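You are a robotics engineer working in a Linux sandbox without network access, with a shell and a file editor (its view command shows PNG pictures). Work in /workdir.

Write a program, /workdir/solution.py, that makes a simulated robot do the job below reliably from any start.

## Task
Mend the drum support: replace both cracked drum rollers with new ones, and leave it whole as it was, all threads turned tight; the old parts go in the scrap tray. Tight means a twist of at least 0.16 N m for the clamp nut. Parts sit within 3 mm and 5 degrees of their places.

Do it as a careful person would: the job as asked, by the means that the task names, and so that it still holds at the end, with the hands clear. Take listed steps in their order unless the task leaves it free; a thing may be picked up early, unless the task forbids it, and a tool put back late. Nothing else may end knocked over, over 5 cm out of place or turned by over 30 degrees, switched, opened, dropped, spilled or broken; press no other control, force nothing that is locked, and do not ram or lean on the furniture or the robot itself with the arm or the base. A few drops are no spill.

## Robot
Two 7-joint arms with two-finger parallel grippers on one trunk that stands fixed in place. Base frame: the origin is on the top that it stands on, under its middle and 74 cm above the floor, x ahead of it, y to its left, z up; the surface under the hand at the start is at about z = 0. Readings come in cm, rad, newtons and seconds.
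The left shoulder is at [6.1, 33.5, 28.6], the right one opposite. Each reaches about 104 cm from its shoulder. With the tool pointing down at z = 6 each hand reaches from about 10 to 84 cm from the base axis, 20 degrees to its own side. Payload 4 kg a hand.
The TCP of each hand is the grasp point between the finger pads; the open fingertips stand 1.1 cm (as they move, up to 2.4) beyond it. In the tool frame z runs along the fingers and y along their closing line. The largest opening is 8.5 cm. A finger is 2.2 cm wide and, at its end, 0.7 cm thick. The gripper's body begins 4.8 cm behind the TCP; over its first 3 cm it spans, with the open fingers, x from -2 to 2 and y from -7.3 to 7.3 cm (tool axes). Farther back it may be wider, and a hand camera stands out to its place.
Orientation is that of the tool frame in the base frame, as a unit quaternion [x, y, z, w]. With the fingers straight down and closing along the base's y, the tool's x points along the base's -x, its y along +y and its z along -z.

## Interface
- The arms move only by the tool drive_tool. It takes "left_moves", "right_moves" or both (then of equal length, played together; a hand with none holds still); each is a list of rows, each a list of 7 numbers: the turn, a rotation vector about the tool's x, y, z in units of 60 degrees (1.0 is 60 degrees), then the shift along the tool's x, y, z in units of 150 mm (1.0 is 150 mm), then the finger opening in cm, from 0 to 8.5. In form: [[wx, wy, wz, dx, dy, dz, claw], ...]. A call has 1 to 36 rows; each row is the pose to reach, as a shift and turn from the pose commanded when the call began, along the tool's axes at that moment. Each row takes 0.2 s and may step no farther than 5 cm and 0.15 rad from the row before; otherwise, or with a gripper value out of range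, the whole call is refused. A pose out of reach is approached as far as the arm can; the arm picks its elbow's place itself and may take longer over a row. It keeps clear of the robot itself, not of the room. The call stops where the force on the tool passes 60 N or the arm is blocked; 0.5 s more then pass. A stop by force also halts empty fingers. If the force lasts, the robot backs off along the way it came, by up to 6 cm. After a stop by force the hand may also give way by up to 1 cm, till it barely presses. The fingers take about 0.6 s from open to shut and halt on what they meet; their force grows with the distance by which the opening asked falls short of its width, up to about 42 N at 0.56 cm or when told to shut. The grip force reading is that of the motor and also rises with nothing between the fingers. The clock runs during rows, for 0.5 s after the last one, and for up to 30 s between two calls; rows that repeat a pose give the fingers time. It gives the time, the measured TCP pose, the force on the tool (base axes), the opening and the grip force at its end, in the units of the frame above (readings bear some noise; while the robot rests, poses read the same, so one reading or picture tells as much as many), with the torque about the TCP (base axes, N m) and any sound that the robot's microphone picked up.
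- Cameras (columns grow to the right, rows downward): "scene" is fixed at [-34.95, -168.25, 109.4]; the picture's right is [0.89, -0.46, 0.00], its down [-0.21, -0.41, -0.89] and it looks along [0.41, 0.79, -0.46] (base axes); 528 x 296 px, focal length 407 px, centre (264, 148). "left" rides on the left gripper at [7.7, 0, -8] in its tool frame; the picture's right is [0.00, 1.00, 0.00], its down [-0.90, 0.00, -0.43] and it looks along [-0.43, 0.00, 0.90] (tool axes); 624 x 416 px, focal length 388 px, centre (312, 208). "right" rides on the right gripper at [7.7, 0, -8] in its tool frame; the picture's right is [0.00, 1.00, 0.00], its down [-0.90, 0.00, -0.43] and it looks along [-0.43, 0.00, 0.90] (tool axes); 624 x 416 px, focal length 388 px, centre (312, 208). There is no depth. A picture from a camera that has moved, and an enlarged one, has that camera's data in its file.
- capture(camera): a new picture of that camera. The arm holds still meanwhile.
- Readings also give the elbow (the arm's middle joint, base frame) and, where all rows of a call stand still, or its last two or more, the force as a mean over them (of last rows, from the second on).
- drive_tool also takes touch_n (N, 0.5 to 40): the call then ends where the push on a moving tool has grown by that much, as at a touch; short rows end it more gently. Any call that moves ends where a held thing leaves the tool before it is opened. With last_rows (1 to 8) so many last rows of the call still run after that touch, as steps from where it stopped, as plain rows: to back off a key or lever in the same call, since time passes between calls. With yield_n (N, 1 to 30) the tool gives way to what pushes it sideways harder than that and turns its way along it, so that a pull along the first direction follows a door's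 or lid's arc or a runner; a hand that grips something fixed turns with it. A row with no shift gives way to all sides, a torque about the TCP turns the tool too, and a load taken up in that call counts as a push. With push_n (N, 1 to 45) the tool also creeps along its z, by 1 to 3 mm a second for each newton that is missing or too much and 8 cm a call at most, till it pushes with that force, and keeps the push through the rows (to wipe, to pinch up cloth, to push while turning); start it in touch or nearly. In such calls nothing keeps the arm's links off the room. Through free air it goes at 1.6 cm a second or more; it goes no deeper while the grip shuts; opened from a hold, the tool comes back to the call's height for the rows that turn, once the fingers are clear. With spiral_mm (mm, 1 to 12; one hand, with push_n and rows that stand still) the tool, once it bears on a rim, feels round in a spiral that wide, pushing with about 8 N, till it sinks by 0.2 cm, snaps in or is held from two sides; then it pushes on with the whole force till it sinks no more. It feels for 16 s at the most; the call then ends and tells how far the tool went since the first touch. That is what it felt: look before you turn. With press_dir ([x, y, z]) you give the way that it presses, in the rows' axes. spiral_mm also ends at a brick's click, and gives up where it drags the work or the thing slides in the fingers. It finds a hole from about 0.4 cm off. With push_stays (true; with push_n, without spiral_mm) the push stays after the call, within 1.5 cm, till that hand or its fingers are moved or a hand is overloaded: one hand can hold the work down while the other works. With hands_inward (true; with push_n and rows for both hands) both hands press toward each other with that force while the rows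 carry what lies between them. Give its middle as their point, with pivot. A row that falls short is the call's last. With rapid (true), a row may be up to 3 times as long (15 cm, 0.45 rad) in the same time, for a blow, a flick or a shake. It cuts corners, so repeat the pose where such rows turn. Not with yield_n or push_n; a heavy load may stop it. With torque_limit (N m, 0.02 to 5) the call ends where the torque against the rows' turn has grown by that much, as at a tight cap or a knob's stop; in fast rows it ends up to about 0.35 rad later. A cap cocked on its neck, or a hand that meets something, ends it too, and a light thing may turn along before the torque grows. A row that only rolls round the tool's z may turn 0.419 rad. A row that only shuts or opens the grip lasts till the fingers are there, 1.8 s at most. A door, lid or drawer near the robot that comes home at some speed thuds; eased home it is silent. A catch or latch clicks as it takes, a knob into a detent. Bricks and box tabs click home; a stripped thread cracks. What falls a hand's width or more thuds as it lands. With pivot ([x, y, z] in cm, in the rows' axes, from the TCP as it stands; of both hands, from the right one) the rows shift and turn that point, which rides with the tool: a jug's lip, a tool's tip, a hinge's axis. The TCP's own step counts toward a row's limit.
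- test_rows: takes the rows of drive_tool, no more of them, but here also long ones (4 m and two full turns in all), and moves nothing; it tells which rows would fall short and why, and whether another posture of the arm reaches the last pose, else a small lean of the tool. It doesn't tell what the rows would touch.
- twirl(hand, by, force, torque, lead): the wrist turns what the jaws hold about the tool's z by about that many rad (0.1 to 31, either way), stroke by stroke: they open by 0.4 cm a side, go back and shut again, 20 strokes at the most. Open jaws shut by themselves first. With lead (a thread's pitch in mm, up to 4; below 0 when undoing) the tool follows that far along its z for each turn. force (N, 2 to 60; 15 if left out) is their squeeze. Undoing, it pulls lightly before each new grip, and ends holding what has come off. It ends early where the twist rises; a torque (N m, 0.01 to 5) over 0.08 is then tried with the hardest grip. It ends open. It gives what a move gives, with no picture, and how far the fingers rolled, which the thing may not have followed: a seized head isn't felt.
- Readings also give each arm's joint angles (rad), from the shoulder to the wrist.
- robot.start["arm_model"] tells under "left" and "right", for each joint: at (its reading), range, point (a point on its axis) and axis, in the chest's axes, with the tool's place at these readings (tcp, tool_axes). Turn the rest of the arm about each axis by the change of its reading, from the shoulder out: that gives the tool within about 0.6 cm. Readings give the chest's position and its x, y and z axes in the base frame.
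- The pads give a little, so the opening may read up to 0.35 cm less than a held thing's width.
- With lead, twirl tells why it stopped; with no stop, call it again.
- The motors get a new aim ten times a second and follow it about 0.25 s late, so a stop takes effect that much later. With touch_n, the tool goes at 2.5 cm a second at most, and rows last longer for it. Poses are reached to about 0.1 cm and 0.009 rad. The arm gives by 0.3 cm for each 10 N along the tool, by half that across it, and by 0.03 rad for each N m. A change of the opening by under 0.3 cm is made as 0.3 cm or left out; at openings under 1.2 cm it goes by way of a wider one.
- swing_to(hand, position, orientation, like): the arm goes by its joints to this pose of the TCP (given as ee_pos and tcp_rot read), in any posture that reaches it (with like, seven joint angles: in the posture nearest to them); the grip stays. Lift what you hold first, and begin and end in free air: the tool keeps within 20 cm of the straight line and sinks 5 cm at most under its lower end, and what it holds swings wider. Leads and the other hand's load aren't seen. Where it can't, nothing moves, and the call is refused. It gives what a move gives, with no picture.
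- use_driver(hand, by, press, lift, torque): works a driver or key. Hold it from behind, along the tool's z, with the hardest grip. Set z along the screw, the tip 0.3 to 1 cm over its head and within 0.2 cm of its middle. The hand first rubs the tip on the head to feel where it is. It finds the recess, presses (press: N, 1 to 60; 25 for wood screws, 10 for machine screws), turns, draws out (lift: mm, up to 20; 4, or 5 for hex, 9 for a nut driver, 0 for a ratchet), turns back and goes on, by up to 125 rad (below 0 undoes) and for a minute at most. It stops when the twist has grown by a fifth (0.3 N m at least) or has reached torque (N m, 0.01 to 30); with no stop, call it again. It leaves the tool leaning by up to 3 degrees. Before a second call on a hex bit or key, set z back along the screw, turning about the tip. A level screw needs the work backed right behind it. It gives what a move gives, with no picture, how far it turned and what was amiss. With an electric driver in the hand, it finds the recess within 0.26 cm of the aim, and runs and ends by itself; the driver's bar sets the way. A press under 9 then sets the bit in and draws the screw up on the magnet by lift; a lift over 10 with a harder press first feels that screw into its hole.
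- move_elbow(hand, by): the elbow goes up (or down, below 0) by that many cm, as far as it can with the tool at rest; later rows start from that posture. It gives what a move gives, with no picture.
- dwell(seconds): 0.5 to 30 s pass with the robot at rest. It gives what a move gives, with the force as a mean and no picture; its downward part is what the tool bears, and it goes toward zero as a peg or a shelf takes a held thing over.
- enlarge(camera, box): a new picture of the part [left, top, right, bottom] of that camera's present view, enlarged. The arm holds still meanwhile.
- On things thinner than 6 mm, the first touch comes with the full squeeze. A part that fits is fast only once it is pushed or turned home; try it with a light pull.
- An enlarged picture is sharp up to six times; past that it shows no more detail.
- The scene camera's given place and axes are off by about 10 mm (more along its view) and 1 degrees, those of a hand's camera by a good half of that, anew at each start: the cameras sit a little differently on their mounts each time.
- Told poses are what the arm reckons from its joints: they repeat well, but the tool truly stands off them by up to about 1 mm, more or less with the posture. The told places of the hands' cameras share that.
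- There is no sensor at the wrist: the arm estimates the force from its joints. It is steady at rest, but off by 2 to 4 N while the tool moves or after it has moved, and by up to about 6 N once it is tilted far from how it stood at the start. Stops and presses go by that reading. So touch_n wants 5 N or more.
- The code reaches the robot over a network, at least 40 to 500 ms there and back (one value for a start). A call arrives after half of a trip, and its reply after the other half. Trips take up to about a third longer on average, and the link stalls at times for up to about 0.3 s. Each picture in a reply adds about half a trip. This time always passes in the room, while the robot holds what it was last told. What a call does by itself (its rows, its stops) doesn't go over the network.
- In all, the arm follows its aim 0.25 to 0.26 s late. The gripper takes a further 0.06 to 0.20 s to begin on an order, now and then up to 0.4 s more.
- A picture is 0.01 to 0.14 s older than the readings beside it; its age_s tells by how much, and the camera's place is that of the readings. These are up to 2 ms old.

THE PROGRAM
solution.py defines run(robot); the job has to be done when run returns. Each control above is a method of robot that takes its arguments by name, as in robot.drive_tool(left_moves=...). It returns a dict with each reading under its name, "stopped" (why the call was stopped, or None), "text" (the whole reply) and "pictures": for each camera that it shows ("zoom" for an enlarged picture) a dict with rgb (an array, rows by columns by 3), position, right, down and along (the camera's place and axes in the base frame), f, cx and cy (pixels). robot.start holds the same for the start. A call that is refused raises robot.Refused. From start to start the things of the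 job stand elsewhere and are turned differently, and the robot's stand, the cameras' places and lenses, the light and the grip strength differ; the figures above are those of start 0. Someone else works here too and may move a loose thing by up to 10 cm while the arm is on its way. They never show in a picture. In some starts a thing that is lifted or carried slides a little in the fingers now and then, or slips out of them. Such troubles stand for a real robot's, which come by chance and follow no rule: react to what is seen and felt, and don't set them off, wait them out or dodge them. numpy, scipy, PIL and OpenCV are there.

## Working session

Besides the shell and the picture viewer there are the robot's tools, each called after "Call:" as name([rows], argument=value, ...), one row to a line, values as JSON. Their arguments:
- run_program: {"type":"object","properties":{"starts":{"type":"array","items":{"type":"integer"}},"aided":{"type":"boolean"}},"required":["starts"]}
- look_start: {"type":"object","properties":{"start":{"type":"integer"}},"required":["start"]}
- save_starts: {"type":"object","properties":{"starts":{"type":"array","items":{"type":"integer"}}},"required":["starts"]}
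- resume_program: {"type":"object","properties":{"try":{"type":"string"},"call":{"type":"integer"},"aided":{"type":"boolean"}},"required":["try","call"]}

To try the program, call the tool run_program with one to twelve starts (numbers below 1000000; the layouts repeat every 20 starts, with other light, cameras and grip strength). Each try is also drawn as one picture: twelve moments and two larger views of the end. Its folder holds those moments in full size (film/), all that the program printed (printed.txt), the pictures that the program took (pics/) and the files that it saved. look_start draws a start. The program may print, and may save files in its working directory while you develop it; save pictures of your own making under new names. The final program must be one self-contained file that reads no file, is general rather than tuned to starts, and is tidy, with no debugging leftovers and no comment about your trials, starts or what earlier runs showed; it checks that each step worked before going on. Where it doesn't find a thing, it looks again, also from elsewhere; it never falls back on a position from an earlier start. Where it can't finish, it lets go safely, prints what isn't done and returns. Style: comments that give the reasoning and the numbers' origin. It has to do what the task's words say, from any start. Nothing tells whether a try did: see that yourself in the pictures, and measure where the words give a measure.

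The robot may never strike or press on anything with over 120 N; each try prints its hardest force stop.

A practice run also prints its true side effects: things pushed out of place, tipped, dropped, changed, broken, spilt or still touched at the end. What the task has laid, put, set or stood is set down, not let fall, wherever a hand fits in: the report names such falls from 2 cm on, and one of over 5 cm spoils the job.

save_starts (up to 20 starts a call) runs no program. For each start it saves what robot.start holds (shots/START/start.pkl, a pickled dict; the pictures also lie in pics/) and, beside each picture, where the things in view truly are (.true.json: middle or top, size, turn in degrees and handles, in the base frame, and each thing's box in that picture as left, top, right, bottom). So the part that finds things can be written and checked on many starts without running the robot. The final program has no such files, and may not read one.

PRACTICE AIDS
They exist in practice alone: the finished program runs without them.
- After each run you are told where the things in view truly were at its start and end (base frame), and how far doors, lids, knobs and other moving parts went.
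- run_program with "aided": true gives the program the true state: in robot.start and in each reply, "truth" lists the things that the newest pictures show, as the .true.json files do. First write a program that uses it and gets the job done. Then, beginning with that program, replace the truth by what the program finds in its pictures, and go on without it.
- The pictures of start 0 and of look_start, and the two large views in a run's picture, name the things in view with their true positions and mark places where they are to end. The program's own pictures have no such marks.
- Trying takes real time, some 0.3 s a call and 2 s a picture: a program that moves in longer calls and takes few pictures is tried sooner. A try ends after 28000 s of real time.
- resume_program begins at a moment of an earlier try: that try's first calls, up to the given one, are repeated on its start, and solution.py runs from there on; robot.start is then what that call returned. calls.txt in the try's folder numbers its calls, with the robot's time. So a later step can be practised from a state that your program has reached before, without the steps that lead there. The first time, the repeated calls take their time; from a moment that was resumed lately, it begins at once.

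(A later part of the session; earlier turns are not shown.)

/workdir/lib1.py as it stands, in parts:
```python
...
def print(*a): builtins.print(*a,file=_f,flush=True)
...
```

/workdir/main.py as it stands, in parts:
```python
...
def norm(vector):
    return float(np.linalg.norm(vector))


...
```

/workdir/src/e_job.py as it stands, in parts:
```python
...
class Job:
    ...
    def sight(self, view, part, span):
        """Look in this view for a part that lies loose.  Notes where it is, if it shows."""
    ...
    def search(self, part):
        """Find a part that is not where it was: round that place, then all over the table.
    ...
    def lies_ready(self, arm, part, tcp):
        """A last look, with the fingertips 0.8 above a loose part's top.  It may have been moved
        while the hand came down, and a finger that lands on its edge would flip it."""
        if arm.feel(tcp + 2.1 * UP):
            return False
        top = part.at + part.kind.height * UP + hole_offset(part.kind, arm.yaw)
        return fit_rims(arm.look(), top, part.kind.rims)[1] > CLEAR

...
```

Call:
run_program(starts=[80,81,82,83,86,87,89,90,92,93,95,98], aided=true)

```text
start 80: the program ran to its end; ended at 1811 s after 480 calls; force stops 0; side effects: none; picture: runs/049_start80/film.png
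truly, at the start (base frame, cm): tie bar middle [55.0, 0.0, 8.6], turned -90.0 degrees; drum roller middle [44.9, 5.1, 1.5], turned -126.0 degrees; axle spacer middle [55.0, 10.0, 7.5], turned -90.0 degrees; drum roller middle [72.4, 27.6, 1.5], turned 19.0 degrees; axle spacer middle [55.0, -10.0, 7.5], turned -90.0 degrees; clamp nut middle [55.0, 10.0, 9.9], turned -90.0 degrees; clamp nut middle [55.0, -10.0, 9.9], turned -90.0 degrees; cracked drum roller middle [55.0, 10.0, 5.3], turned -90.0 degrees; cracked drum roller middle [55.0, -10.0, 5.3], turned -90.0 degrees; scrap top [55.0, -29.0, 0.4], turned -90.0 degrees; scrap tray middle [55.0, -29.0, 1.5], turned -90.0 degrees
truly, at the end (base frame, cm): tie bar middle [55.0, -0.1, 8.6], turned -90.0 degrees; drum roller middle [55.0, -10.0, 5.3], turned -155.0 degrees; axle spacer middle [55.1, 10.0, 7.5], turned -93.0 degrees; drum roller middle [55.1, 10.0, 5.3], turned -3.0 degrees; clamp nut middle [55.0, 10.0, 9.9], turned 51.0 degrees; clamp nut middle [55.0, -10.0, 9.9], turned -43.0 degrees; cracked drum roller middle [51.0, -28.9, 1.9], turned -116.0 degrees; cracked drum roller middle [59.4, -29.0, 1.9], turned -105.0 degrees; scrap top [55.0, -29.0, 0.4], turned -90.0 degrees; scrap tray middle [55.0, -29.0, 1.5], turned -90.0 degrees; leaflet middle [82.0, -10.6, 13.3], turned -83.0 degrees
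inject clamp nut 0 from z 13.0 at 4 0
the clamp nut slipped out of the fingers; looking for it
inject clamp nut 1 from z 13.3 at 5 0
the clamp nut slipped out of the fingers; looking for it
inject spacer 0 from z 9.4 at 3.5 0
the spacer slipped out of the fingers; looking for it
Both rollers are replaced, the nuts are tight and the old rollers are in the tray.

start 81: the program ran to its end; ended at 2360 s after 690 calls; force stops 0; side effects: none; picture: runs/049_start81/film.png
truly, at the start (base frame, cm): tie bar middle [55.0, -5.0, 8.6], turned -90.0 degrees; drum roller middle [69.4, 32.0, 1.5], turned 132.0 degrees; axle spacer middle [55.0, 5.0, 7.5], turned -90.0 degrees; drum roller middle [41.9, 39.0, 1.5], turned 94.0 degrees; axle spacer middle [55.0, -15.0, 7.5], turned -90.0 degrees; clamp nut middle [55.0, 5.0, 9.9], turned -90.0 degrees; clamp nut middle [55.0, -15.0, 9.9], turned -90.0 degrees; cracked drum roller middle [55.0, 5.0, 5.3], turned -90.0 degrees; cracked drum roller middle [55.0, -15.0, 5.3], turned -90.0 degrees; scrap top [55.0, -34.0, 0.4], turned -90.0 degrees; scrap tray middle [55.0, -34.0, 1.5], turned -90.0 degrees
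truly, at the end (base frame, cm): tie bar middle [55.1, -5.0, 8.6], turned -90.0 degrees; drum roller middle [55.0, -15.0, 5.3], turned 84.0 degrees; axle spacer middle [55.0, 5.0, 7.5], turned -120.0 degrees; drum roller middle [55.0, 5.0, 5.3], turned 56.0 degrees; axle spacer middle [55.1, -15.0, 7.5], turned -83.0 degrees; clamp nut middle [55.0, 5.0, 9.9], turned 82.0 degrees; clamp nut middle [55.0, -15.0, 9.9], turned -8.0 degrees; cracked drum roller middle [50.7, -33.9, 1.9], turned -109.0 degrees; cracked drum roller middle [59.2, -34.0, 1.9], turned -91.0 degrees; scrap top [55.2, -34.0, 0.4], turned -90.0 degrees; scrap tray middle [55.2, -34.0, 1.5], turned -90.0 degrees
the tie bar slipped out of the fingers; looking for it
inject tie bar None from z 2.5 at 3 0
the tie bar slipped out of the fingers; looking for it
inject clamp nut 0 from z 2.7 at 3 30
the clamp nut slipped out of the fingers; looking for it
inject clamp nut 0 from z 2.9 at 3 0
the clamp nut slipped out of the fingers; looking for it
inject clamp nut 0 from z 2.7 at 6 30
the clamp nut slipped out of the fingers; looking for it
Both rollers are replaced, the nuts are tight and the old rollers are in the tray.

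start 82: the program ran to its end; ended at 1948 s after 533 calls; force stops 0; side effects: none; picture: runs/049_start82/film.png
truly, at the start (base frame, cm): tie bar middle [55.0, -5.0, 8.6], turned -90.0 degrees; drum roller middle [59.2, 19.0, 1.5], turned -138.0 degrees; axle spacer middle [55.0, 5.0, 7.5], turned -90.0 degrees; drum roller middle [58.4, 36.7, 1.5], turned 14.0 degrees; axle spacer middle [55.0, -15.0, 7.5], turned -90.0 degrees; clamp nut middle [55.0, 5.0, 9.9], turned -90.0 degrees; clamp nut middle [55.0, -15.0, 9.9], turned -90.0 degrees; cracked drum roller middle [55.0, 5.0, 5.3], turned -90.0 degrees; cracked drum roller middle [55.0, -15.0, 5.3], turned -90.0 degrees; scrap top [55.0, -34.0, 0.4], turned -90.0 degrees; scrap tray middle [55.0, -34.0, 1.5], turned -90.0 degrees
truly, at the end (base frame, cm): tie bar middle [55.0, -5.0, 8.6], turned -90.0 degrees; drum roller middle [55.0, -14.9, 5.3], turned -167.0 degrees; axle spacer middle [55.1, 5.0, 7.5], turned -119.0 degrees; drum roller middle [55.0, 5.1, 5.3], turned -19.0 degrees; axle spacer middle [55.1, -15.0, 7.5], turned -92.0 degrees; clamp nut middle [55.0, 5.0, 9.9], turned 83.0 degrees; clamp nut middle [55.0, -15.0, 9.9], turned -46.0 degrees; cracked drum roller middle [51.0, -34.0, 1.9], turned -109.0 degrees; cracked drum roller middle [59.3, -33.9, 1.9], turned -92.0 degrees; scrap top [55.1, -34.0, 0.4], turned -90.0 degrees; scrap tray middle [55.1, -34.0, 1.5], turned -90.0 degrees; leaflet middle [76.1, 0.8, 13.3], turned -89.0 degrees
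inject clamp nut 0 from z 2.7 at 5 20
the clamp nut slipped out of the fingers; looking for it
inject clamp nut 0 from z 2.8 at 3 0
the clamp nut slipped out of the fingers; looking for it
inject clamp nut 0 from z 2.7 at 4 30
the clamp nut slipped out of the fingers; looking for it
Both rollers are replaced, the nuts are tight and the old rollers are in the tray.

start 83: the program ran to its end; ended at 1902 s after 569 calls; force stops 0; side effects: dr nut0 on the floor; picture: runs/049_start83/film.png
truly, at the start (base frame, cm): tie bar middle [55.0, -5.0, 8.6], turned -90.0 degrees; drum roller middle [62.0, 32.8, 1.5], turned -92.0 degrees; axle spacer middle [55.0, 5.0, 7.5], turned -90.0 degrees; drum roller middle [51.6, 22.4, 1.5], turned 148.0 degrees; axle spacer middle [55.0, -15.0, 7.5], turned -90.0 degrees; clamp nut middle [55.0, 5.0, 9.9], turned -90.0 degrees; clamp nut middle [55.0, -15.0, 9.9], turned -90.0 degrees; cracked drum roller middle [55.0, 5.0, 5.3], turned -90.0 degrees; cracked drum roller middle [55.0, -15.0, 5.3], turned -90.0 degrees; scrap top [55.0, -34.0, 0.4], turned -90.0 degrees; scrap tray middle [55.0, -34.0, 1.5], turned -90.0 degrees
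truly, at the end (base frame, cm): tie bar middle [55.0, -5.0, 8.6], turned -90.0 degrees; drum roller middle [55.1, 5.0, 5.3], turned -120.0 degrees; drum roller middle [55.0, -14.9, 5.3], turned 118.0 degrees; axle spacer middle [55.1, -15.0, 7.5], turned -84.0 degrees; clamp nut middle [55.0, -15.0, 9.9], turned -92.0 degrees; cracked drum roller middle [50.8, -34.0, 1.9], turned -109.0 degrees; cracked drum roller middle [59.3, -34.2, 1.9], turned -91.0 degrees; scrap top [55.2, -34.0, 0.4], turned -90.0 degrees
inject tie bar None from z 2.5 at 3 0
the tie bar slipped out of the fingers; looking for it
inject clamp nut 1 from z 2.7 at 5 20
the clamp nut slipped out of the fingers; looking for it
inject clamp nut 1 from z 2.7 at 6 40
the clamp nut slipped out of the fingers; looking for it
inject clamp nut 1 from z 2.7 at 6 20
the clamp nut slipped out of the fingers; looking for it
Stopped: the clamp nut is not to be seen.  Not done: refit and tighten the left clamp nut; look the work over.

start 86: the program ran to its end; ended at 1595 s after 373 calls; force stops 0; side effects: none; picture: runs/049_start86/film.png
truly, at the start (base frame, cm): tie bar middle [60.0, 0.0, 8.6], turned -90.0 degrees; drum roller middle [39.3, 14.9, 1.5], turned -175.0 degrees; axle spacer middle [60.0, 10.0, 7.5], turned -90.0 degrees; drum roller middle [74.4, 26.8, 1.5], turned 31.0 degrees; axle spacer middle [60.0, -10.0, 7.5], turned -90.0 degrees; clamp nut middle [60.0, 10.0, 9.9], turned -90.0 degrees; clamp nut middle [60.0, -10.0, 9.9], turned -90.0 degrees; cracked drum roller middle [60.0, 10.0, 5.3], turned -90.0 degrees; cracked drum roller middle [60.0, -10.0, 5.3], turned -90.0 degrees; scrap top [60.0, -29.0, 0.4], turned -90.0 degrees; scrap tray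 middle [60.0, -29.0, 1.5], turned -90.0 degrees
truly, at the end (base frame, cm): tie bar middle [60.1, -0.1, 8.6], turned -90.0 degrees; drum roller middle [60.0, -9.9, 5.3], turned 153.0 degrees; axle spacer middle [60.1, 10.0, 7.5], turned -91.0 degrees; drum roller middle [60.0, 10.0, 5.3], turned 13.0 degrees; axle spacer middle [60.0, -10.0, 7.5], turned -89.0 degrees; clamp nut middle [60.0, 10.0, 9.9], turned 89.0 degrees; clamp nut middle [60.0, -10.0, 9.9], turned -89.0 degrees; cracked drum roller middle [55.8, -29.0, 1.9], turned -114.0 degrees; cracked drum roller middle [64.3, -29.0, 1.9], turned -99.0 degrees; scrap top [60.1, -29.0, 0.4], turned -90.0 degrees; scrap tray middle [60.1, -29.0, 1.5], turned -90.0 degrees; leaflet middle [87.3, -7.0, 13.3], turned -74.0 degrees
inject tie bar None from z 2.5 at 5 0
the tie bar slipped out of the fingers; looking for it
Both rollers are replaced, the nuts are tight and the old rollers are in the tray.

start 87: the program ran to its end; ended at 1985 s after 499 calls; force stops 0; side effects: none; picture: runs/049_start87/film.png
truly, at the start (base frame, cm): tie bar middle [35.4, 14.1, 8.6], turned -45.0 degrees; drum roller middle [30.8, 4.0, 1.5], turned -98.0 degrees; drum roller middle [13.3, 15.8, 1.5], turned 99.0 degrees; axle spacer middle [42.4, 7.1, 7.5], turned -45.0 degrees; clamp nut middle [28.3, 21.2, 9.9], turned -45.0 degrees; clamp nut middle [42.4, 7.1, 9.9], turned -45.0 degrees; cracked drum roller middle [28.3, 21.2, 5.3], turned -45.0 degrees; cracked drum roller middle [42.4, 7.1, 5.3], turned -45.0 degrees; scrap top [55.9, -6.4, 0.4], turned -45.0 degrees; leaflet middle [44.2, 37.3, 13.3], turned -48.0 degrees; scrap tray middle [55.9, -6.4, 1.5], turned -45.0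 degrees
truly, at the end (base frame, cm): tie bar middle [35.4, 14.1, 8.6], turned -45.0 degrees; drum roller middle [42.5, 7.1, 5.3], turned -117.0 degrees; axle spacer middle [28.3, 21.2, 7.5], turned -76.0 degrees; drum roller middle [28.2, 21.2, 5.3], turned 85.0 degrees; axle spacer middle [42.4, 7.1, 7.5], turned -51.0 degrees; clamp nut middle [28.3, 21.2, 9.9], turned -45.0 degrees; clamp nut middle [42.4, 7.1, 9.9], turned 79.0 degrees; cracked drum roller middle [53.1, -9.4, 1.9], turned -177.0 degrees; cracked drum roller middle [59.0, -3.4, 1.9], turned -154.0 degrees; scrap top [56.1, -6.3, 0.4], turned -45.0 degrees; leaflet middle [44.2, 37.3, 13.3], turned -48.0 degrees; scrap tray middle [56.1, -6.3, 1.5], turned -45.0 degrees
inject tie bar None from z 2.5 at 3 0
the tie bar slipped out of the fingers; looking for it
inject clamp nut 0 from z 2.7 at 3 0
the clamp nut slipped out of the fingers; looking for it
inject clamp nut 0 from z 2.7 at 4 20
the clamp nut slipped out of the fingers; looking for it
inject clamp nut 0 from z 2.7 at 5 0
the clamp nut slipped out of the fingers; looking for it
Both rollers are replaced, the nuts are tight and the old rollers are in the tray.

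start 89: the program ran to its end; ended at 3371 s after 1252 calls; force stops 0; side effects: none; picture: runs/049_start89/film.png
truly, at the start (base frame, cm): tie bar middle [55.0, -5.0, 8.6], turned -90.0 degrees; drum roller middle [58.8, 21.2, 1.5], turned -152.0 degrees; axle spacer middle [55.0, 5.0, 7.5], turned -90.0 degrees; drum roller middle [41.9, 22.3, 1.5], turned -71.0 degrees; axle spacer middle [55.0, -15.0, 7.5], turned -90.0 degrees; clamp nut middle [55.0, 5.0, 9.9], turned -90.0 degrees; clamp nut middle [55.0, -15.0, 9.9], turned -90.0 degrees; cracked drum roller middle [55.0, 5.0, 5.3], turned -90.0 degrees; cracked drum roller middle [55.0, -15.0, 5.3], turned -90.0 degrees; scrap top [55.0, -34.0, 0.4], turned -90.0 degrees; scrap tray middle [55.0, -34.0, 1.5], turned -90.0 degrees
truly, at the end (base frame, cm): tie bar middle [55.1, -5.0, 8.6], turned -90.0 degrees; drum roller middle [55.0, -14.9, 5.3], turned 177.0 degrees; axle spacer middle [55.1, 5.0, 7.5], turned -120.0 degrees; drum roller middle [55.0, 5.1, 5.3], turned -84.0 degrees; axle spacer middle [55.0, -15.0, 7.5], turned -92.0 degrees; clamp nut middle [36.8, 4.7, 1.1], turned 135.0 degrees; clamp nut middle [55.0, -15.0, 9.9], turned -91.0 degrees; cracked drum roller middle [50.9, -34.0, 1.9], turned -108.0 degrees; cracked drum roller middle [59.1, -34.0, 1.9], turned -89.0 degrees; scrap top [55.1, -34.0, 0.4], turned -90.0 degrees
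inject cracked roller 0 from z 6.6 at 5 0
the cracked roller slipped out of the fingers; looking for it
inject clamp nut 1 from z 2.7 at 3 0
the clamp nut slipped out of the fingers; looking for it
inject clamp nut 1 from z 2.7 at 4 20
the clamp nut slipped out of the fingers; looking for it
inject clamp nut 1 from z 2.9 at 4 0
the clamp nut slipped out of the fingers; looking for it
Stopped: the clamp nut does not get to its place.  Not done: refit and tighten the left clamp nut; look the work over.

start 90: the program ran to its end; ended at 1827 s after 490 calls; force stops 0; side effects: none; picture: runs/049_start90/film.png
truly, at the start (base frame, cm): tie bar middle [35.4, 7.1, 8.6], turned -45.0 degrees; drum roller middle [25.5, 0.7, 1.5], turned -58.0 degrees; drum roller middle [16.6, 26.2, 1.5], turned -11.0 degrees; axle spacer middle [42.4, 0.0, 7.5], turned -45.0 degrees; clamp nut middle [42.4, 0.0, 9.9], turned -45.0 degrees; cracked drum roller middle [28.3, 14.1, 5.3], turned -45.0 degrees; cracked drum roller middle [42.4, 0.0, 5.3], turned -45.0 degrees; scrap top [55.9, -13.4, 0.4], turned -45.0 degrees; leaflet middle [55.3, 29.6, 13.3], turned -51.0 degrees; scrap tray middle [55.9, -13.4, 1.5], turned -45.0 degrees
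truly, at the end (base frame, cm): tie bar middle [35.3, 7.0, 8.6], turned -45.0 degrees; drum roller middle [42.4, 0.0, 5.3], turned -76.0 degrees; axle spacer middle [28.3, 14.2, 7.5], turned -46.0 degrees; drum roller middle [28.3, 14.2, 5.3], turned -176.0 degrees; axle spacer middle [42.4, 0.0, 7.5], turned -26.0 degrees; clamp nut middle [28.3, 14.1, 9.9], turned -48.0 degrees; clamp nut middle [42.4, 0.0, 9.9], turned 161.0 degrees; cracked drum roller middle [52.9, -16.4, 1.9], turned -170.0 degrees; cracked drum roller middle [59.2, -10.2, 1.9], turned -144.0 degrees; scrap top [56.0, -13.4, 0.4], turned -45.0 degrees; scrap tray middle [56.0, -13.4, 1.5], turned -45.0 degrees; leaflet middle [55.3, 29.6, 13.3], turned -51.0 degrees
inject clamp nut 0 from z 2.7 at 3 30
the clamp nut slipped out of the fingers; looking for it
inject clamp nut 0 from z 2.7 at 5 20
the clamp nut slipped out of the fingers; looking for it
inject clamp nut 0 from z 2.8 at 4 0
the clamp nut slipped out of the fingers; looking for it
Both rollers are replaced, the nuts are tight and the old rollers are in the tray.

start 92: the program ran to its end; ended at 1718 s after 383 calls; force stops 0; side effects: none; picture: runs/049_start92/film.png
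truly, at the start (base frame, cm): tie bar middle [60.0, 0.0, 8.6], turned -90.0 degrees; drum roller middle [71.4, 7.0, 1.5], turned -74.0 degrees; axle spacer middle [60.0, 10.0, 7.5], turned -90.0 degrees; drum roller middle [79.0, 39.1, 1.5], turned 106.0 degrees; axle spacer middle [60.0, -10.0, 7.5], turned -90.0 degrees; clamp nut middle [60.0, 10.0, 9.9], turned -90.0 degrees; clamp nut middle [60.0, -10.0, 9.9], turned -90.0 degrees; cracked drum roller middle [60.0, 10.0, 5.3], turned -90.0 degrees; cracked drum roller middle [60.0, -10.0, 5.3], turned -90.0 degrees; scrap top [60.0, -29.0, 0.4], turned -90.0 degrees; scrap tray middle [60.0, -29.0, 1.5], turned -90.0 degrees
truly, at the end (base frame, cm): tie bar middle [60.1, -0.1, 8.6], turned -90.0 degrees; drum roller middle [60.1, -10.0, 5.3], turned -132.0 degrees; axle spacer middle [60.0, 9.9, 7.5], turned -91.0 degrees; drum roller middle [60.1, 10.0, 5.3], turned -132.0 degrees; axle spacer middle [60.0, -10.0, 7.5], turned -89.0 degrees; clamp nut middle [60.0, 10.0, 9.9], turned 89.0 degrees; clamp nut middle [60.0, -10.0, 9.9], turned -89.0 degrees; cracked drum roller middle [56.0, -28.8, 1.9], turned -114.0 degrees; cracked drum roller middle [64.4, -28.9, 1.9], turned -99.0 degrees; scrap top [60.2, -28.9, 0.4], turned -90.0 degrees; scrap tray middle [60.2, -28.9, 1.5], turned -90.0 degrees
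inject tie bar None from z 10.7 at 3.5 0
the tie bar slipped out of the fingers; looking for it
Both rollers are replaced, the nuts are tight and the old rollers are in the tray.

start 93: the program ran to its end; ended at 1932 s after 554 calls; force stops 0; side effects: none; picture: runs/049_start93/film.png
truly, at the start (base frame, cm): tie bar middle [60.0, -5.0, 8.6], turned -90.0 degrees; drum roller middle [52.6, -10.0, 1.5], turned -112.0 degrees; axle spacer middle [60.0, 5.0, 7.5], turned -90.0 degrees; drum roller middle [64.3, 29.0, 1.5], turned -69.0 degrees; axle spacer middle [60.0, -15.0, 7.5], turned -90.0 degrees; clamp nut middle [60.0, 5.0, 9.9], turned -90.0 degrees; clamp nut middle [60.0, -15.0, 9.9], turned -90.0 degrees; cracked drum roller middle [60.0, 5.0, 5.3], turned -90.0 degrees; cracked drum roller middle [60.0, -15.0, 5.3], turned -90.0 degrees; scrap top [60.0, -34.0, 0.4], turned -90.0 degrees; scrap tray middle [60.0, -34.0, 1.5], turned -90.0 degrees
truly, at the end (base frame, cm): tie bar middle [60.1, -4.9, 8.6], turned -90.0 degrees; drum roller middle [60.0, -14.9, 5.3], turned -140.0 degrees; axle spacer middle [60.1, 5.0, 7.5], turned -96.0 degrees; drum roller middle [60.0, 5.0, 5.3], turned -91.0 degrees; axle spacer middle [60.0, -15.0, 7.5], turned -101.0 degrees; clamp nut middle [60.0, 5.0, 9.9], turned 86.0 degrees; clamp nut middle [60.0, -15.0, 9.9], turned -177.0 degrees; cracked drum roller middle [55.8, -34.0, 1.9], turned -106.0 degrees; cracked drum roller middle [64.3, -33.9, 1.9], turned -90.0 degrees; scrap top [60.1, -34.0, 0.4], turned -90.0 degrees; scrap tray middle [60.1, -34.0, 1.5], turned -90.0 degrees
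inject spacer 0 from z 9.4 at 5 0
the spacer slipped out of the fingers; looking for it
inject clamp nut 0 from z 2.7 at 4 0
the clamp nut slipped out of the fingers; looking for it
inject clamp nut 0 from z 2.7 at 6 30
the clamp nut slipped out of the fingers; looking for it
inject clamp nut 0 from z 2.8 at 5 0
the clamp nut slipped out of the fingers; looking for it
Both rollers are replaced, the nuts are tight and the old rollers are in the tray.

start 95: the program ran to its end; ended at 2032 s after 560 calls; force stops 0; side effects: none; picture: runs/049_start95/film.png
truly, at the start (base frame, cm): tie bar middle [60.0, 0.0, 8.6], turned -90.0 degrees; drum roller middle [59.2, 28.4, 1.5], turned 52.0 degrees; axle spacer middle [60.0, 10.0, 7.5], turned -90.0 degrees; drum roller middle [64.1, 40.5, 1.5], turned 112.0 degrees; axle spacer middle [60.0, -10.0, 7.5], turned -90.0 degrees; clamp nut middle [60.0, 10.0, 9.9], turned -90.0 degrees; clamp nut middle [60.0, -10.0, 9.9], turned -90.0 degrees; cracked drum roller middle [60.0, 10.0, 5.3], turned -90.0 degrees; cracked drum roller middle [60.0, -10.0, 5.3], turned -90.0 degrees; scrap top [60.0, -29.0, 0.4], turned -90.0 degrees
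truly, at the end (base frame, cm): tie bar middle [60.0, -0.1, 8.6], turned -90.0 degrees; drum roller middle [60.1, -10.0, 5.3], turned 24.0 degrees; axle spacer middle [60.0, 9.9, 7.5], turned -91.0 degrees; drum roller middle [60.0, 10.1, 5.3], turned 25.0 degrees; axle spacer middle [59.9, -10.0, 7.5], turned -89.0 degrees; clamp nut middle [60.0, 10.0, 9.9], turned 91.0 degrees; clamp nut middle [60.0, -10.0, 9.9], turned 2.0 degrees; cracked drum roller middle [55.8, -29.1, 1.9], turned -113.0 degrees; cracked drum roller middle [64.1, -29.0, 1.9], turned -99.0 degrees; scrap top [60.1, -29.0, 0.4], turned -90.0 degrees; scrap tray middle [60.1, -29.0, 1.5], turned -90.0 degrees
inject clamp nut 0 from z 13.1 at 5 0
the clamp nut slipped out of the fingers; looking for it
inject tie bar None from z 10.7 at 3 0
the tie bar slipped out of the fingers; looking for it
the new roller slipped out of the fingers; looking for it
inject clamp nut 0 from z 2.7 at 6 30
the clamp nut slipped out of the fingers; looking for it
inject clamp nut 0 from z 2.7 at 5 40
the clamp nut slipped out of the fingers; looking for it
the clamp nut slipped out of the fingers; looking for it
Both rollers are replaced, the nuts are tight and the old rollers are in the tray.

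start 98: the program ran to its end; ended at 1973 s after 578 calls; force stops 0; side effects: none; picture: runs/049_start98/film.png
truly, at the start (base frame, cm): tie bar middle [60.0, -5.0, 8.6], turned -90.0 degrees; drum roller middle [65.2, 20.3, 1.5], turned -52.0 degrees; axle spacer middle [60.0, 5.0, 7.5], turned -90.0 degrees; axle spacer middle [60.0, -15.0, 7.5], turned -90.0 degrees; clamp nut middle [60.0, 5.0, 9.9], turned -90.0 degrees; clamp nut middle [60.0, -15.0, 9.9], turned -90.0 degrees; cracked drum roller middle [60.0, 5.0, 5.3], turned -90.0 degrees; cracked drum roller middle [60.0, -15.0, 5.3], turned -90.0 degrees; scrap top [60.0, -34.0, 0.4], turned -90.0 degrees; scrap tray middle [60.0, -34.0, 1.5], turned -90.0 degrees
truly, at the end (base frame, cm): tie bar middle [60.0, -5.0, 8.6], turned -90.0 degrees; drum roller middle [60.0, -15.0, 5.3], turned -107.0 degrees; axle spacer middle [60.0, 5.0, 7.5], turned -94.0 degrees; drum roller middle [60.0, 5.0, 5.3], turned 179.0 degrees; axle spacer middle [60.0, -15.0, 7.5], turned -92.0 degrees; clamp nut middle [60.0, 5.0, 9.9], turned 53.0 degrees; clamp nut middle [60.0, -15.0, 9.9], turned 26.0 degrees; cracked drum roller middle [55.9, -33.9, 1.9], turned -106.0 degrees; cracked drum roller middle [64.3, -33.9, 1.9], turned -90.0 degrees; scrap top [60.1, -34.0, 0.4], turned -90.0 degrees; scrap tray middle [60.1, -34.0, 1.5], turned -90.0 degrees; leaflet middle [84.7, -13.8, 13.3], turned -100.0 degrees
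inject clamp nut 1 from z 13.4 at 5 0
the clamp nut slipped out of the fingers; looking for it
inject clamp nut 1 from z 14.4 at 5 0
the clamp nut slipped out of the fingers; looking for it
inject new roller 1 from z 2.8 at 3 0
the new roller slipped out of the fingers; looking for it
the new roller slipped out of the fingers; looking for it
the new roller slipped out of the fingers; looking for it
inject clamp nut 0 from z 2.7 at 3 20
the clamp nut slipped out of the fingers; looking for it
Both rollers are replaced, the nuts are tight and the old rollers are in the tray.
```

```bash
cd /workdir && cat > nl.sh <<'E'
#!/bin/sh
# nut episodes of a run
sed -n '/INJECT clamp/,$p' runs/$1/log.txt | grep "INJECT\|FOUND\|FACE\|plan_pick\|set_down\|lies_ready.*False\|sight.*False\|RAISED\|shows_seated\|> bring\|slip_over" | sed 's/clamp nut/nut/g; s/^ *//' | cut -c1-${2:-150}
E
chmod +x nl.sh; ./nl.sh 049_start89 | head -90
```

```text
INJECT nut 3 0
< pick RAISED Slipped('the nut slipped out of the fingers') 
FOUND nut1@[38.77, 16.77, 0.0] fitted False tilt 0 head -360.00 TRUE [38.9, 16.8, 0.8]t180y4.0
= plan_pick  nut1@[38.77, 16.77, 0.0] fit -> (left,[38.77, 16.77, 2.7],17.89,0)
= lies_ready  left nut1@[38.72, 16.7, 0.0] [38.72, 16.7, 2.7] -> False
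= plan_pick  nut1@[38.72, 16.7, 0.0] fit -> (left,[38.72, 16.7, 2.7],17.74,0)
= lies_ready  left nut1@[38.73, 16.67, 0.0] [38.73, 16.67, 2.7] -> False
FOUND nut1@[38.8, 16.71, 0.0] fitted False tilt 0 head -360.00 TRUE [38.9, 16.8, 0.8]t180y4.0
= plan_pick  nut1@[38.8, 16.71, 0.0] fit -> (left,[38.8, 16.71, 2.7],17.82,0)
= lies_ready  left nut1@[38.73, 16.67, 0.0] [38.73, 16.67, 2.7] -> False
FOUND nut1@[38.83, 16.74, 0.0] fitted False tilt 0 head -360.00 TRUE [38.9, 16.8, 0.8]t180y4.0
= plan_pick  nut1@[38.83, 16.74, 0.0] fit -> (left,[38.83, 16.74, 2.7],17.88,0)
INJECT nut 4 20
< pick RAISED Slipped('the nut slipped out of the fingers') 
FOUND nut1@[36.42, 16.94, 0.48] fitted False tilt 90 head -400.00 TRUE [36.6, 16.8, 1.2]t90y-125.0
= plan_pick  nut1@[36.42, 16.94, 0.48] fit -> (left,[37.2, 16.3, 2.89],140.00,-32)
INJECT nut 4 0
< pick RAISED Slipped('the nut slipped out of the fingers') 
FOUND nut1@[43.07, 13.85, 0.48] fitted False tilt 90 head -340.00 TRUE [43.0, 13.9, 1.2]t90y108.0
= plan_pick  nut1@[43.07, 13.85, 0.48] fit -> (left,[43.56, 14.03, 3.11],20.00,16)
= set_down  left [36.92, 4.96, 0.0] 62.19 -> True
= plan_pick  nut1@[36.92, 4.95, 0.0] aside -> (right,[36.92, 4.95, 2.7],6.29,0)
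= sight  V107 nut1@[36.92, 4.95, 0.0] 13 -> False
FOUND nut1@[37.14, 5.21, 0.0] fitted False tilt 0 head -360.00 TRUE [37.0, 5.1, 1.1]t50y137.0
FACE nut1@[37.14, 5.21, 0.0] suspect True tilt 0 head -360.00
= plan_pick  nut1@[37.14, 5.21, 0.0] fit -> (left,[37.14, 5.21, 2.7],2.65,0)
= sight  V114 nut1@[37.14, 5.21, 0.0] 13 -> False
FOUND nut1@[37.07, 5.19, 0.0] fitted False tilt 0 head -360.00 TRUE [37.1, 5.1, 1.1]t50y137.0
= set_down  left [36.92, 4.96, 0.0] 2.19 -> True
= plan_pick  nut1@[37.06, 4.88, 0.0] aside -> (right,[37.06, 4.88, 2.7],6.11,0)
= sight  V122 nut1@[37.06, 4.88, 0.0] 13 -> False
FOUND nut1@[37.09, 4.89, 0.0] fitted False tilt 0 head -360.00 TRUE [37.1, 4.7, 1.1]t50y135.0
FACE nut1@[37.09, 4.89, 0.0] suspect True tilt 0 head -360.00
= plan_pick  nut1@[37.09, 4.89, 0.0] fit -> (left,[37.09, 4.89, 2.7],2.28,0)
= sight  V129 nut1@[37.09, 4.89, 0.0] 13 -> False
FOUND nut1@[37.08, 4.87, 0.0] fitted False tilt 0 head -360.00 TRUE [37.1, 4.7, 1.1]t50y135.0
= lies_ready  left nut1@[37.08, 4.87, 0.0] [37.08, 4.87, 2.7] -> False
= plan_pick  nut1@[37.08, 4.87, 0.0] fit -> (left,[37.08, 4.87, 2.7],2.25,0)
= sight  V137 nut1@[37.08, 4.87, 0.0] 13 -> False
FOUND nut1@[37.11, 4.87, 0.0] fitted False tilt 0 head -360.00 TRUE [37.1, 4.7, 1.1]t50y135.0
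= lies_ready  left nut1@[37.11, 4.87, 0.0] [37.11, 4.87, 2.7] -> False
FOUND nut1@[37.1, 4.85, 0.0] fitted False tilt 0 head -360.00 TRUE [37.1, 4.7, 1.1]t50y135.0
= plan_pick  nut1@[37.1, 4.85, 0.0] fit -> (left,[37.1, 4.85, 2.7],2.25,0)
= sight  V151 nut1@[37.1, 4.85, 0.0] 13 -> False
FOUND nut1@[37.11, 4.85, 0.0] fitted False tilt 0 head -360.00 TRUE [37.1, 4.7, 1.1]t50y135.0
= lies_ready  left nut1@[37.11, 4.85, 0.0] [37.11, 4.85, 2.7] -> False
FOUND nut1@[37.06, 4.88, 0.0] fitted False tilt 0 head -360.00 TRUE [37.1, 4.7, 1.1]t50y135.0
= plan_pick  nut1@[37.06, 4.88, 0.0] fit -> (left,[37.06, 4.88, 2.7],2.25,0)
= sight  V165 nut1@[37.06, 4.88, 0.0] 13 -> False
FOUND nut1@[37.1, 4.87, 0.0] fitted False tilt 0 head -360.00 TRUE [37.1, 4.7, 1.1]t50y135.0
= set_down  left [36.92, 4.96, 0.0] 2.19 -> True
= plan_pick  nut1@[36.92, 5.02, 0.0] aside -> (right,[36.92, 5.02, 2.7],6.33,0)
= sight  V172 nut1@[36.92, 5.02, 0.0] 13 -> False
FOUND nut1@[36.93, 5.03, 0.0] fitted False tilt 0 head -360.00 TRUE [36.9, 4.9, 1.1]t50y135.0
FACE nut1@[36.93, 5.03, 0.0] suspect True tilt 0 head -360.00
= plan_pick  nut1@[36.93, 5.03, 0.0] fit -> (left,[36.93, 5.03, 2.7],2.28,0)
= sight  V179 nut1@[36.93, 5.03, 0.0] 13 -> False
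FOUND nut1@[36.88, 5.02, 0.0] fitted False tilt 0 head -360.00 TRUE [36.9, 4.9, 1.1]t50y135.0
= lies_ready  left nut1@[36.88, 5.02, 0.0] [36.88, 5.02, 2.7] -> False
= plan_pick  nut1@[36.88, 5.02, 0.0] fit -> (left,[36.88, 5.02, 2.7],2.22,0)
= sight  V187 nut1@[36.88, 5.02, 0.0] 13 -> False
FOUND nut1@[36.92, 5.01, 0.0] fitted False tilt 0 head -360.00 TRUE [36.9, 4.9, 1.1]t50y135.0
= lies_ready  left nut1@[36.92, 5.01, 0.0] [36.92, 5.01, 2.7] -> False
FOUND nut1@[36.88, 5.01, 0.0] fitted False tilt 0 head -360.00 TRUE [36.9, 4.9, 1.1]t50y135.0
= plan_pick  nut1@[36.88, 5.01, 0.0] fit -> (left,[36.88, 5.01, 2.7],2.21,0)
= sight  V201 nut1@[36.88, 5.01, 0.0] 13 -> False
FOUND nut1@[36.94, 5.03, 0.0] fitted False tilt 0 head -360.00 TRUE [36.9, 4.9, 1.1]t50y135.0
= set_down  left [36.92, 4.96, 0.0] 2.19 -> True
= plan_pick  nut1@[36.93, 4.97, 0.0] aside -> (right,[36.93, 4.97, 2.7],6.30,0)
= sight  V209 nut1@[36.93, 4.97, 0.0] 13 -> False
FOUND nut1@[36.88, 4.95, 0.0] fitted False tilt 0 head -360.00 TRUE [36.8, 4.8, 1.1]t50y135.0
FACE nut1@[36.88, 4.95, 0.0] suspect True tilt 0 head -360.00
= plan_pick  nut1@[36.88, 4.95, 0.0] fit -> (left,[36.88, 4.95, 2.7],2.16,0)
= sight  V216 nut1@[36.88, 4.95, 0.0] 13 -> False
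FOUND nut1@[36.8, 4.93, 0.0] fitted False tilt 0 head -360.00 TRUE [36.8, 4.8, 1.1]t50y135.0
= lies_ready  left nut1@[36.8, 4.93, 0.0] [36.8, 4.93, 2.7] -> False
= plan_pick  nut1@[36.8, 4.93, 0.0] fit -> (left,[36.8, 4.93, 2.7],2.06,0)
= lies_ready  left nut1@[36.69, 4.86, 0.0] [36.69, 4.86, 2.7] -> False
FOUND nut1@[36.91, 4.95, 0.0] fitted False tilt 0 head -360.00 TRUE [36.8, 4.8, 1.1]t50y135.0
= plan_pick  nut1@[36.91, 4.95, 0.0] fit -> (left,[36.91, 4.95, 2.7],2.18,0)
= sight  V232 nut1@[36.91, 4.95, 0.0] 13 -> False
FOUND nut1@[36.86, 4.95, 0.0] fitted False tilt 0 head -360.00 TRUE [36.8, 4.8, 1.1]t50y135.0
= lies_ready  left nut1@[36.86, 4.95, 0.0] [36.86, 4.95, 2.7] -> False
FOUND nut1@[36.86, 4.96, 0.0] fitted False tilt 0 head -360.00 TRUE [36.8, 4.8, 1.1]t50y135.0
= plan_pick  nut1@[36.86, 4.96, 0.0] fit -> (left,[36.86, 4.96, 2.7],2.14,0)
= sight  V246 nut1@[36.86, 4.96, 0.0] 13 -> False
FOUND nut1@[36.92, 4.93, 0.0] fitted False tilt 0 head -360.00 TRUE [36.8, 4.8, 1.1]t50y135.0
= set_down  left [36.92, 4.96, 0.0] 2.19 -> True
= plan_pick  nut1@[36.76, 5.06, 0.0] aside -> (right,[36.76, 5.06, 2.7],6.51,0)
= sight  V253 nut1@[36.76, 5.06, 0.0] 13 -> False
```

```bash
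cd /workdir && grep -h -B1 "= shows_seated" runs/049*/log.txt | python -c "
import sys,re,collections,numpy as np
L=sys.stdin.read().split('\n'); D=collections.defaultdict(list)
for a,b in zip(L,L[1:]):
    m=re.search(r'fit_rims V\d+ (\[.*?\]) 1.00 -> \((\[.*?\]),([\d.]+)\)',a); n=re.search(r'= shows_seated +\S+ ([a-z ]+)',b)
    if m and n: D[n.group(1)].append([np.linalg.norm(np.array(eval(m.group(1)))-eval(m.group(2))),float(m.group(3))])
for k,v in D.items(): print(k,len(v),np.percentile(v,[0,5,50,95,100],axis=0).T.round(2).tolist())"; grep -h "FOUND clamp" runs/049*/log.txt | sed 's/^ *FOUND clamp//' | grep -v "start89" | cut -c1-130 | awk '{print}' | head -90
```

```text
new roller 24 [[0.02, 0.03, 0.06, 0.11, 0.11], [0.93, 0.94, 1.05, 1.12, 1.13]]
spacer 24 [[0.02, 0.02, 0.04, 0.09, 0.11], [1.79, 1.82, 1.9, 2.04, 2.09]]
tie bar 12 [[0.03, 0.04, 0.06, 0.15, 0.16], [1.53, 1.53, 1.62, 1.84, 1.99]]
clamp nut 22 [[0.01, 0.01, 0.04, 0.07, 0.1], [1.27, 1.44, 1.58, 1.62, 1.64]]
 nut0@[55.07, -9.86, 10.35] fitted True tilt 0.00 head 0.00 TRUE [55.0, -10.0, 10.7]t0y-55.0
 nut1@[55.08, 9.94, 10.2] fitted True tilt 0.00 head 0.00 TRUE [55.0, 10.0, 10.7]t0y58.0
 nut1@[31.92, 16.37, 0.0] fitted False tilt 0 head 0.00 TRUE [32.0, 16.4, 0.8]t0y62.0
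 nut0@[35.0, -24.22, 0.48] fitted False tilt 90 head -30.00 TRUE [35.0, -24.1, 1.2]t90y62.0
 nut0@[37.09, -15.12, 0.48] fitted False tilt 90 head 250.00 TRUE [37.0, -14.9, 1.2]t90y-22.0
 nut0@[36.83, -17.79, 0.0] fitted False tilt 0 head 180.00 TRUE [36.8, -17.7, 0.8]t180y68.0
 nut0@[37.22, -15.03, 0.48] fitted False tilt 90 head 250.00 TRUE [37.1, -14.9, 1.2]t90y158.0
 nut0@[36.92, -17.27, 0.0] fitted False tilt 0 head 180.00 TRUE [36.9, -17.2, 0.8]t180y-133.0
 nut0@[37.31, -15.13, 0.48] fitted False tilt 90 head 240.00 TRUE [37.2, -14.9, 1.2]t90y-26.0
 nut0@[29.72, -20.43, 0.48] fitted False tilt 90 head 10.00 TRUE [29.7, -20.4, 1.2]t90y-87.0
 nut0@[37.78, -15.12, 0.0] fitted False tilt 0 head -180.00 TRUE [37.7, -15.2, 0.8]t0y64.0
 nut0@[35.25, -20.79, 0.0] fitted False tilt 0 head -180.00 TRUE [35.2, -20.8, 0.8]t180y-75.0
 nut0@[37.17, -14.93, 0.48] fitted False tilt 90 head 250.00 TRUE [37.1, -14.8, 1.2]t90y-23.0
 nut1@[31.76, 11.71, 0.0] fitted False tilt 0 head -360.00 TRUE
 nut1@[21.41, 10.3, 0.0] fitted False tilt 0 head -360.00 TRUE [21.3, 10.3, 0.8]t180y-30.0
 nut0@[41.54, -9.77, 0.0] fitted False tilt 0 head -360.00 TRUE [41.6, -9.8, 0.8]t180y67.0
 nut0@[35.25, -10.16, 0.0] fitted False tilt 0 head -360.00 TRUE [35.4, -10.3, 1.1]t50y50.0
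 nut0@[31.39, -6.17, 0.0] fitted False tilt 0 head -360.00 TRUE [31.4, -6.2, 0.8]t0y63.0
 nut1@[38.77, 16.77, 0.0] fitted False tilt 0 head -360.00 TRUE [38.9, 16.8, 0.8]t180y4.0
 nut1@[38.8, 16.71, 0.0] fitted False tilt 0 head -360.00 TRUE [38.9, 16.8, 0.8]t180y4.0
 nut1@[38.83, 16.74, 0.0] fitted False tilt 0 head -360.00 TRUE [38.9, 16.8, 0.8]t180y4.0
 nut1@[36.42, 16.94, 0.48] fitted False tilt 90 head -400.00 TRUE [36.6, 16.8, 1.2]t90y-125.0
 nut1@[43.07, 13.85, 0.48] fitted False tilt 90 head -340.00 TRUE [43.0, 13.9, 1.2]t90y108.0
 nut1@[37.14, 5.21, 0.0] fitted False tilt 0 head -360.00 TRUE [37.0, 5.1, 1.1]t50y137.0
 nut1@[37.07, 5.19, 0.0] fitted False tilt 0 head -360.00 TRUE [37.1, 5.1, 1.1]t50y137.0
 nut1@[37.09, 4.89, 0.0] fitted False tilt 0 head -360.00 TRUE [37.1, 4.7, 1.1]t50y135.0
 nut1@[37.08, 4.87, 0.0] fitted False tilt 0 head -360.00 TRUE [37.1, 4.7, 1.1]t50y135.0
 nut1@[37.11, 4.87, 0.0] fitted False tilt 0 head -360.00 TRUE [37.1, 4.7, 1.1]t50y135.0
 nut1@[37.1, 4.85, 0.0] fitted False tilt 0 head -360.00 TRUE [37.1, 4.7, 1.1]t50y135.0
 nut1@[37.11, 4.85, 0.0] fitted False tilt 0 head -360.00 TRUE [37.1, 4.7, 1.1]t50y135.0
 nut1@[37.06, 4.88, 0.0] fitted False tilt 0 head -360.00 TRUE [37.1, 4.7, 1.1]t50y135.0
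 nut1@[37.1, 4.87, 0.0] fitted False tilt 0 head -360.00 TRUE [37.1, 4.7, 1.1]t50y135.0
 nut1@[36.93, 5.03, 0.0] fitted False tilt 0 head -360.00 TRUE [36.9, 4.9, 1.1]t50y135.0
 nut1@[36.88, 5.02, 0.0] fitted False tilt 0 head -360.00 TRUE [36.9, 4.9, 1.1]t50y135.0
 nut1@[36.92, 5.01, 0.0] fitted False tilt 0 head -360.00 TRUE [36.9, 4.9, 1.1]t50y135.0
 nut1@[36.88, 5.01, 0.0] fitted False tilt 0 head -360.00 TRUE [36.9, 4.9, 1.1]t50y135.0
 nut1@[36.94, 5.03, 0.0] fitted False tilt 0 head -360.00 TRUE [36.9, 4.9, 1.1]t50y135.0
 nut1@[36.88, 4.95, 0.0] fitted False tilt 0 head -360.00 TRUE [36.8, 4.8, 1.1]t50y135.0
 nut1@[36.8, 4.93, 0.0] fitted False tilt 0 head -360.00 TRUE [36.8, 4.8, 1.1]t50y135.0
 nut1@[36.91, 4.95, 0.0] fitted False tilt 0 head -360.00 TRUE [36.8, 4.8, 1.1]t50y135.0
 nut1@[36.86, 4.95, 0.0] fitted False tilt 0 head -360.00 TRUE [36.8, 4.8, 1.1]t50y135.0
 nut1@[36.86, 4.96, 0.0] fitted False tilt 0 head -360.00 TRUE [36.8, 4.8, 1.1]t50y135.0
 nut1@[36.92, 4.93, 0.0] fitted False tilt 0 head -360.00 TRUE [36.8, 4.8, 1.1]t50y135.0
 nut1@[36.7, 5.01, 0.0] fitted False tilt 0 head -360.00 TRUE [36.7, 4.9, 1.1]t50y135.0
 nut1@[36.67, 5.02, 0.0] fitted False tilt 0 head -360.00 TRUE [36.7, 4.9, 1.1]t50y135.0
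 nut1@[36.73, 5.03, 0.0] fitted False tilt 0 head -360.00 TRUE [36.7, 4.9, 1.1]t50y135.0
 nut1@[36.86, 4.77, 0.0] fitted False tilt 0 head -360.00 TRUE [36.8, 4.7, 1.1]t50y134.0
 nut1@[36.85, 4.8, 0.0] fitted False tilt 0 head -360.00 TRUE [36.8, 4.7, 1.1]t50y134.0
 nut1@[36.87, 4.81, 0.0] fitted False tilt 0 head -360.00 TRUE [36.8, 4.7, 1.1]t50y134.0
 nut1@[36.86, 4.82, 0.0] fitted False tilt 0 head -360.00 TRUE [36.8, 4.7, 1.1]t50y134.0
 nut1@[36.86, 4.82, 0.0] fitted False tilt 0 head -360.00 TRUE [36.8, 4.7, 1.1]t50y134.0
 nut1@[36.87, 4.78, 0.0] fitted False tilt 0 head -360.00 TRUE [36.8, 4.7, 1.1]t50y134.0
 nut1@[36.87, 4.78, 0.0] fitted False tilt 0 head -360.00 TRUE [36.8, 4.7, 1.1]t50y134.0
 nut1@[36.83, 5.04, 0.0] fitted False tilt 0 head -360.00 TRUE [36.8, 4.9, 1.1]t50y134.0
 nut1@[36.84, 5.04, 0.0] fitted False tilt 0 head -360.00 TRUE [36.8, 4.9, 1.1]t50y134.0
 nut1@[36.85, 4.92, 0.0] fitted False tilt 0 head -360.00 TRUE [36.8, 4.8, 1.1]t50y136.0
 nut1@[36.87, 4.92, 0.0] fitted False tilt 0 head -360.00 TRUE [36.8, 4.8, 1.1]t50y136.0
 nut1@[36.81, 4.82, 0.0] fitted False tilt 0 head -360.00 TRUE [36.8, 4.7, 1.1]t50y135.0
 nut0@[35.33, -12.78, 0.0] fitted False tilt 0 head 0.00 TRUE [35.2, -12.8, 0.8]t180y133.0
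 nut0@[27.14, -14.39, 0.0] fitted False tilt 0 head 0.00 TRUE
 nut0@[30.14, -13.9, 0.0] fitted False tilt 0 head 0.00 TRUE [30.0, -13.9, 0.8]t0y135.0
 nut0@[48.04, -20.36, 0.0] fitted False tilt 0 head 0.00 TRUE [48.1, -20.5, 0.8]t180y23.0
 nut0@[37.01, -5.37, 0.0] fitted False tilt 0 head 0.00 TRUE [37.1, -5.4, 0.8]t180y-71.0
 nut0@[37.01, -5.34, 0.0] fitted False tilt 0 head 0.00 TRUE [37.1, -5.4, 0.8]t180y-71.0
 nut0@[37.08, -5.37, 0.0] fitted False tilt 0 head 0.00 TRUE [37.1, -5.4, 0.8]t180y-71.0
 nut0@[44.05, -15.51, 0.48] fitted False tilt 90 head 70.00 TRUE [44.1, -15.5, 1.1]t50y-70.0
 nut0@[60.08, -10.02, 10.25] fitted True tilt 0.00 head 0.00 TRUE [60.0, -10.0, 10.7]t0y-37.0
 nut0@[44.17, -17.7, 0.0] fitted False tilt 0 head 0.00 TRUE [44.1, -17.7, 0.8]t0y-41.0
 nut0@[46.98, -17.02, 0.0] fitted False tilt 0 head 0.00 TRUE [46.9, -17.0, 0.8]t180y-138.0
 nut0@[45.84, -17.38, 0.0] fitted False tilt 0 head 0.00 TRUE [45.7, -17.4, 0.8]t0y7.0
 nut1@[59.9, 5.02, 10.5] fitted True tilt 0.00 head 0.00 TRUE [60.0, 5.0, 10.7]t0y29.0
 nut1@[59.88, 5.05, 10.5] fitted True tilt 0.00 head 0.00 TRUE [60.0, 5.0, 10.7]t0y52.0
 nut0@[38.87, -22.76, 0.48] fitted False tilt 90 head -70.00 TRUE [38.9, -22.7, 0.8]t180y-117.0
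 nut0@[42.17, -14.92, 0.48] fitted False tilt 90 head 250.00 TRUE [42.2, -14.9, 1.2]t90y-19.0
```

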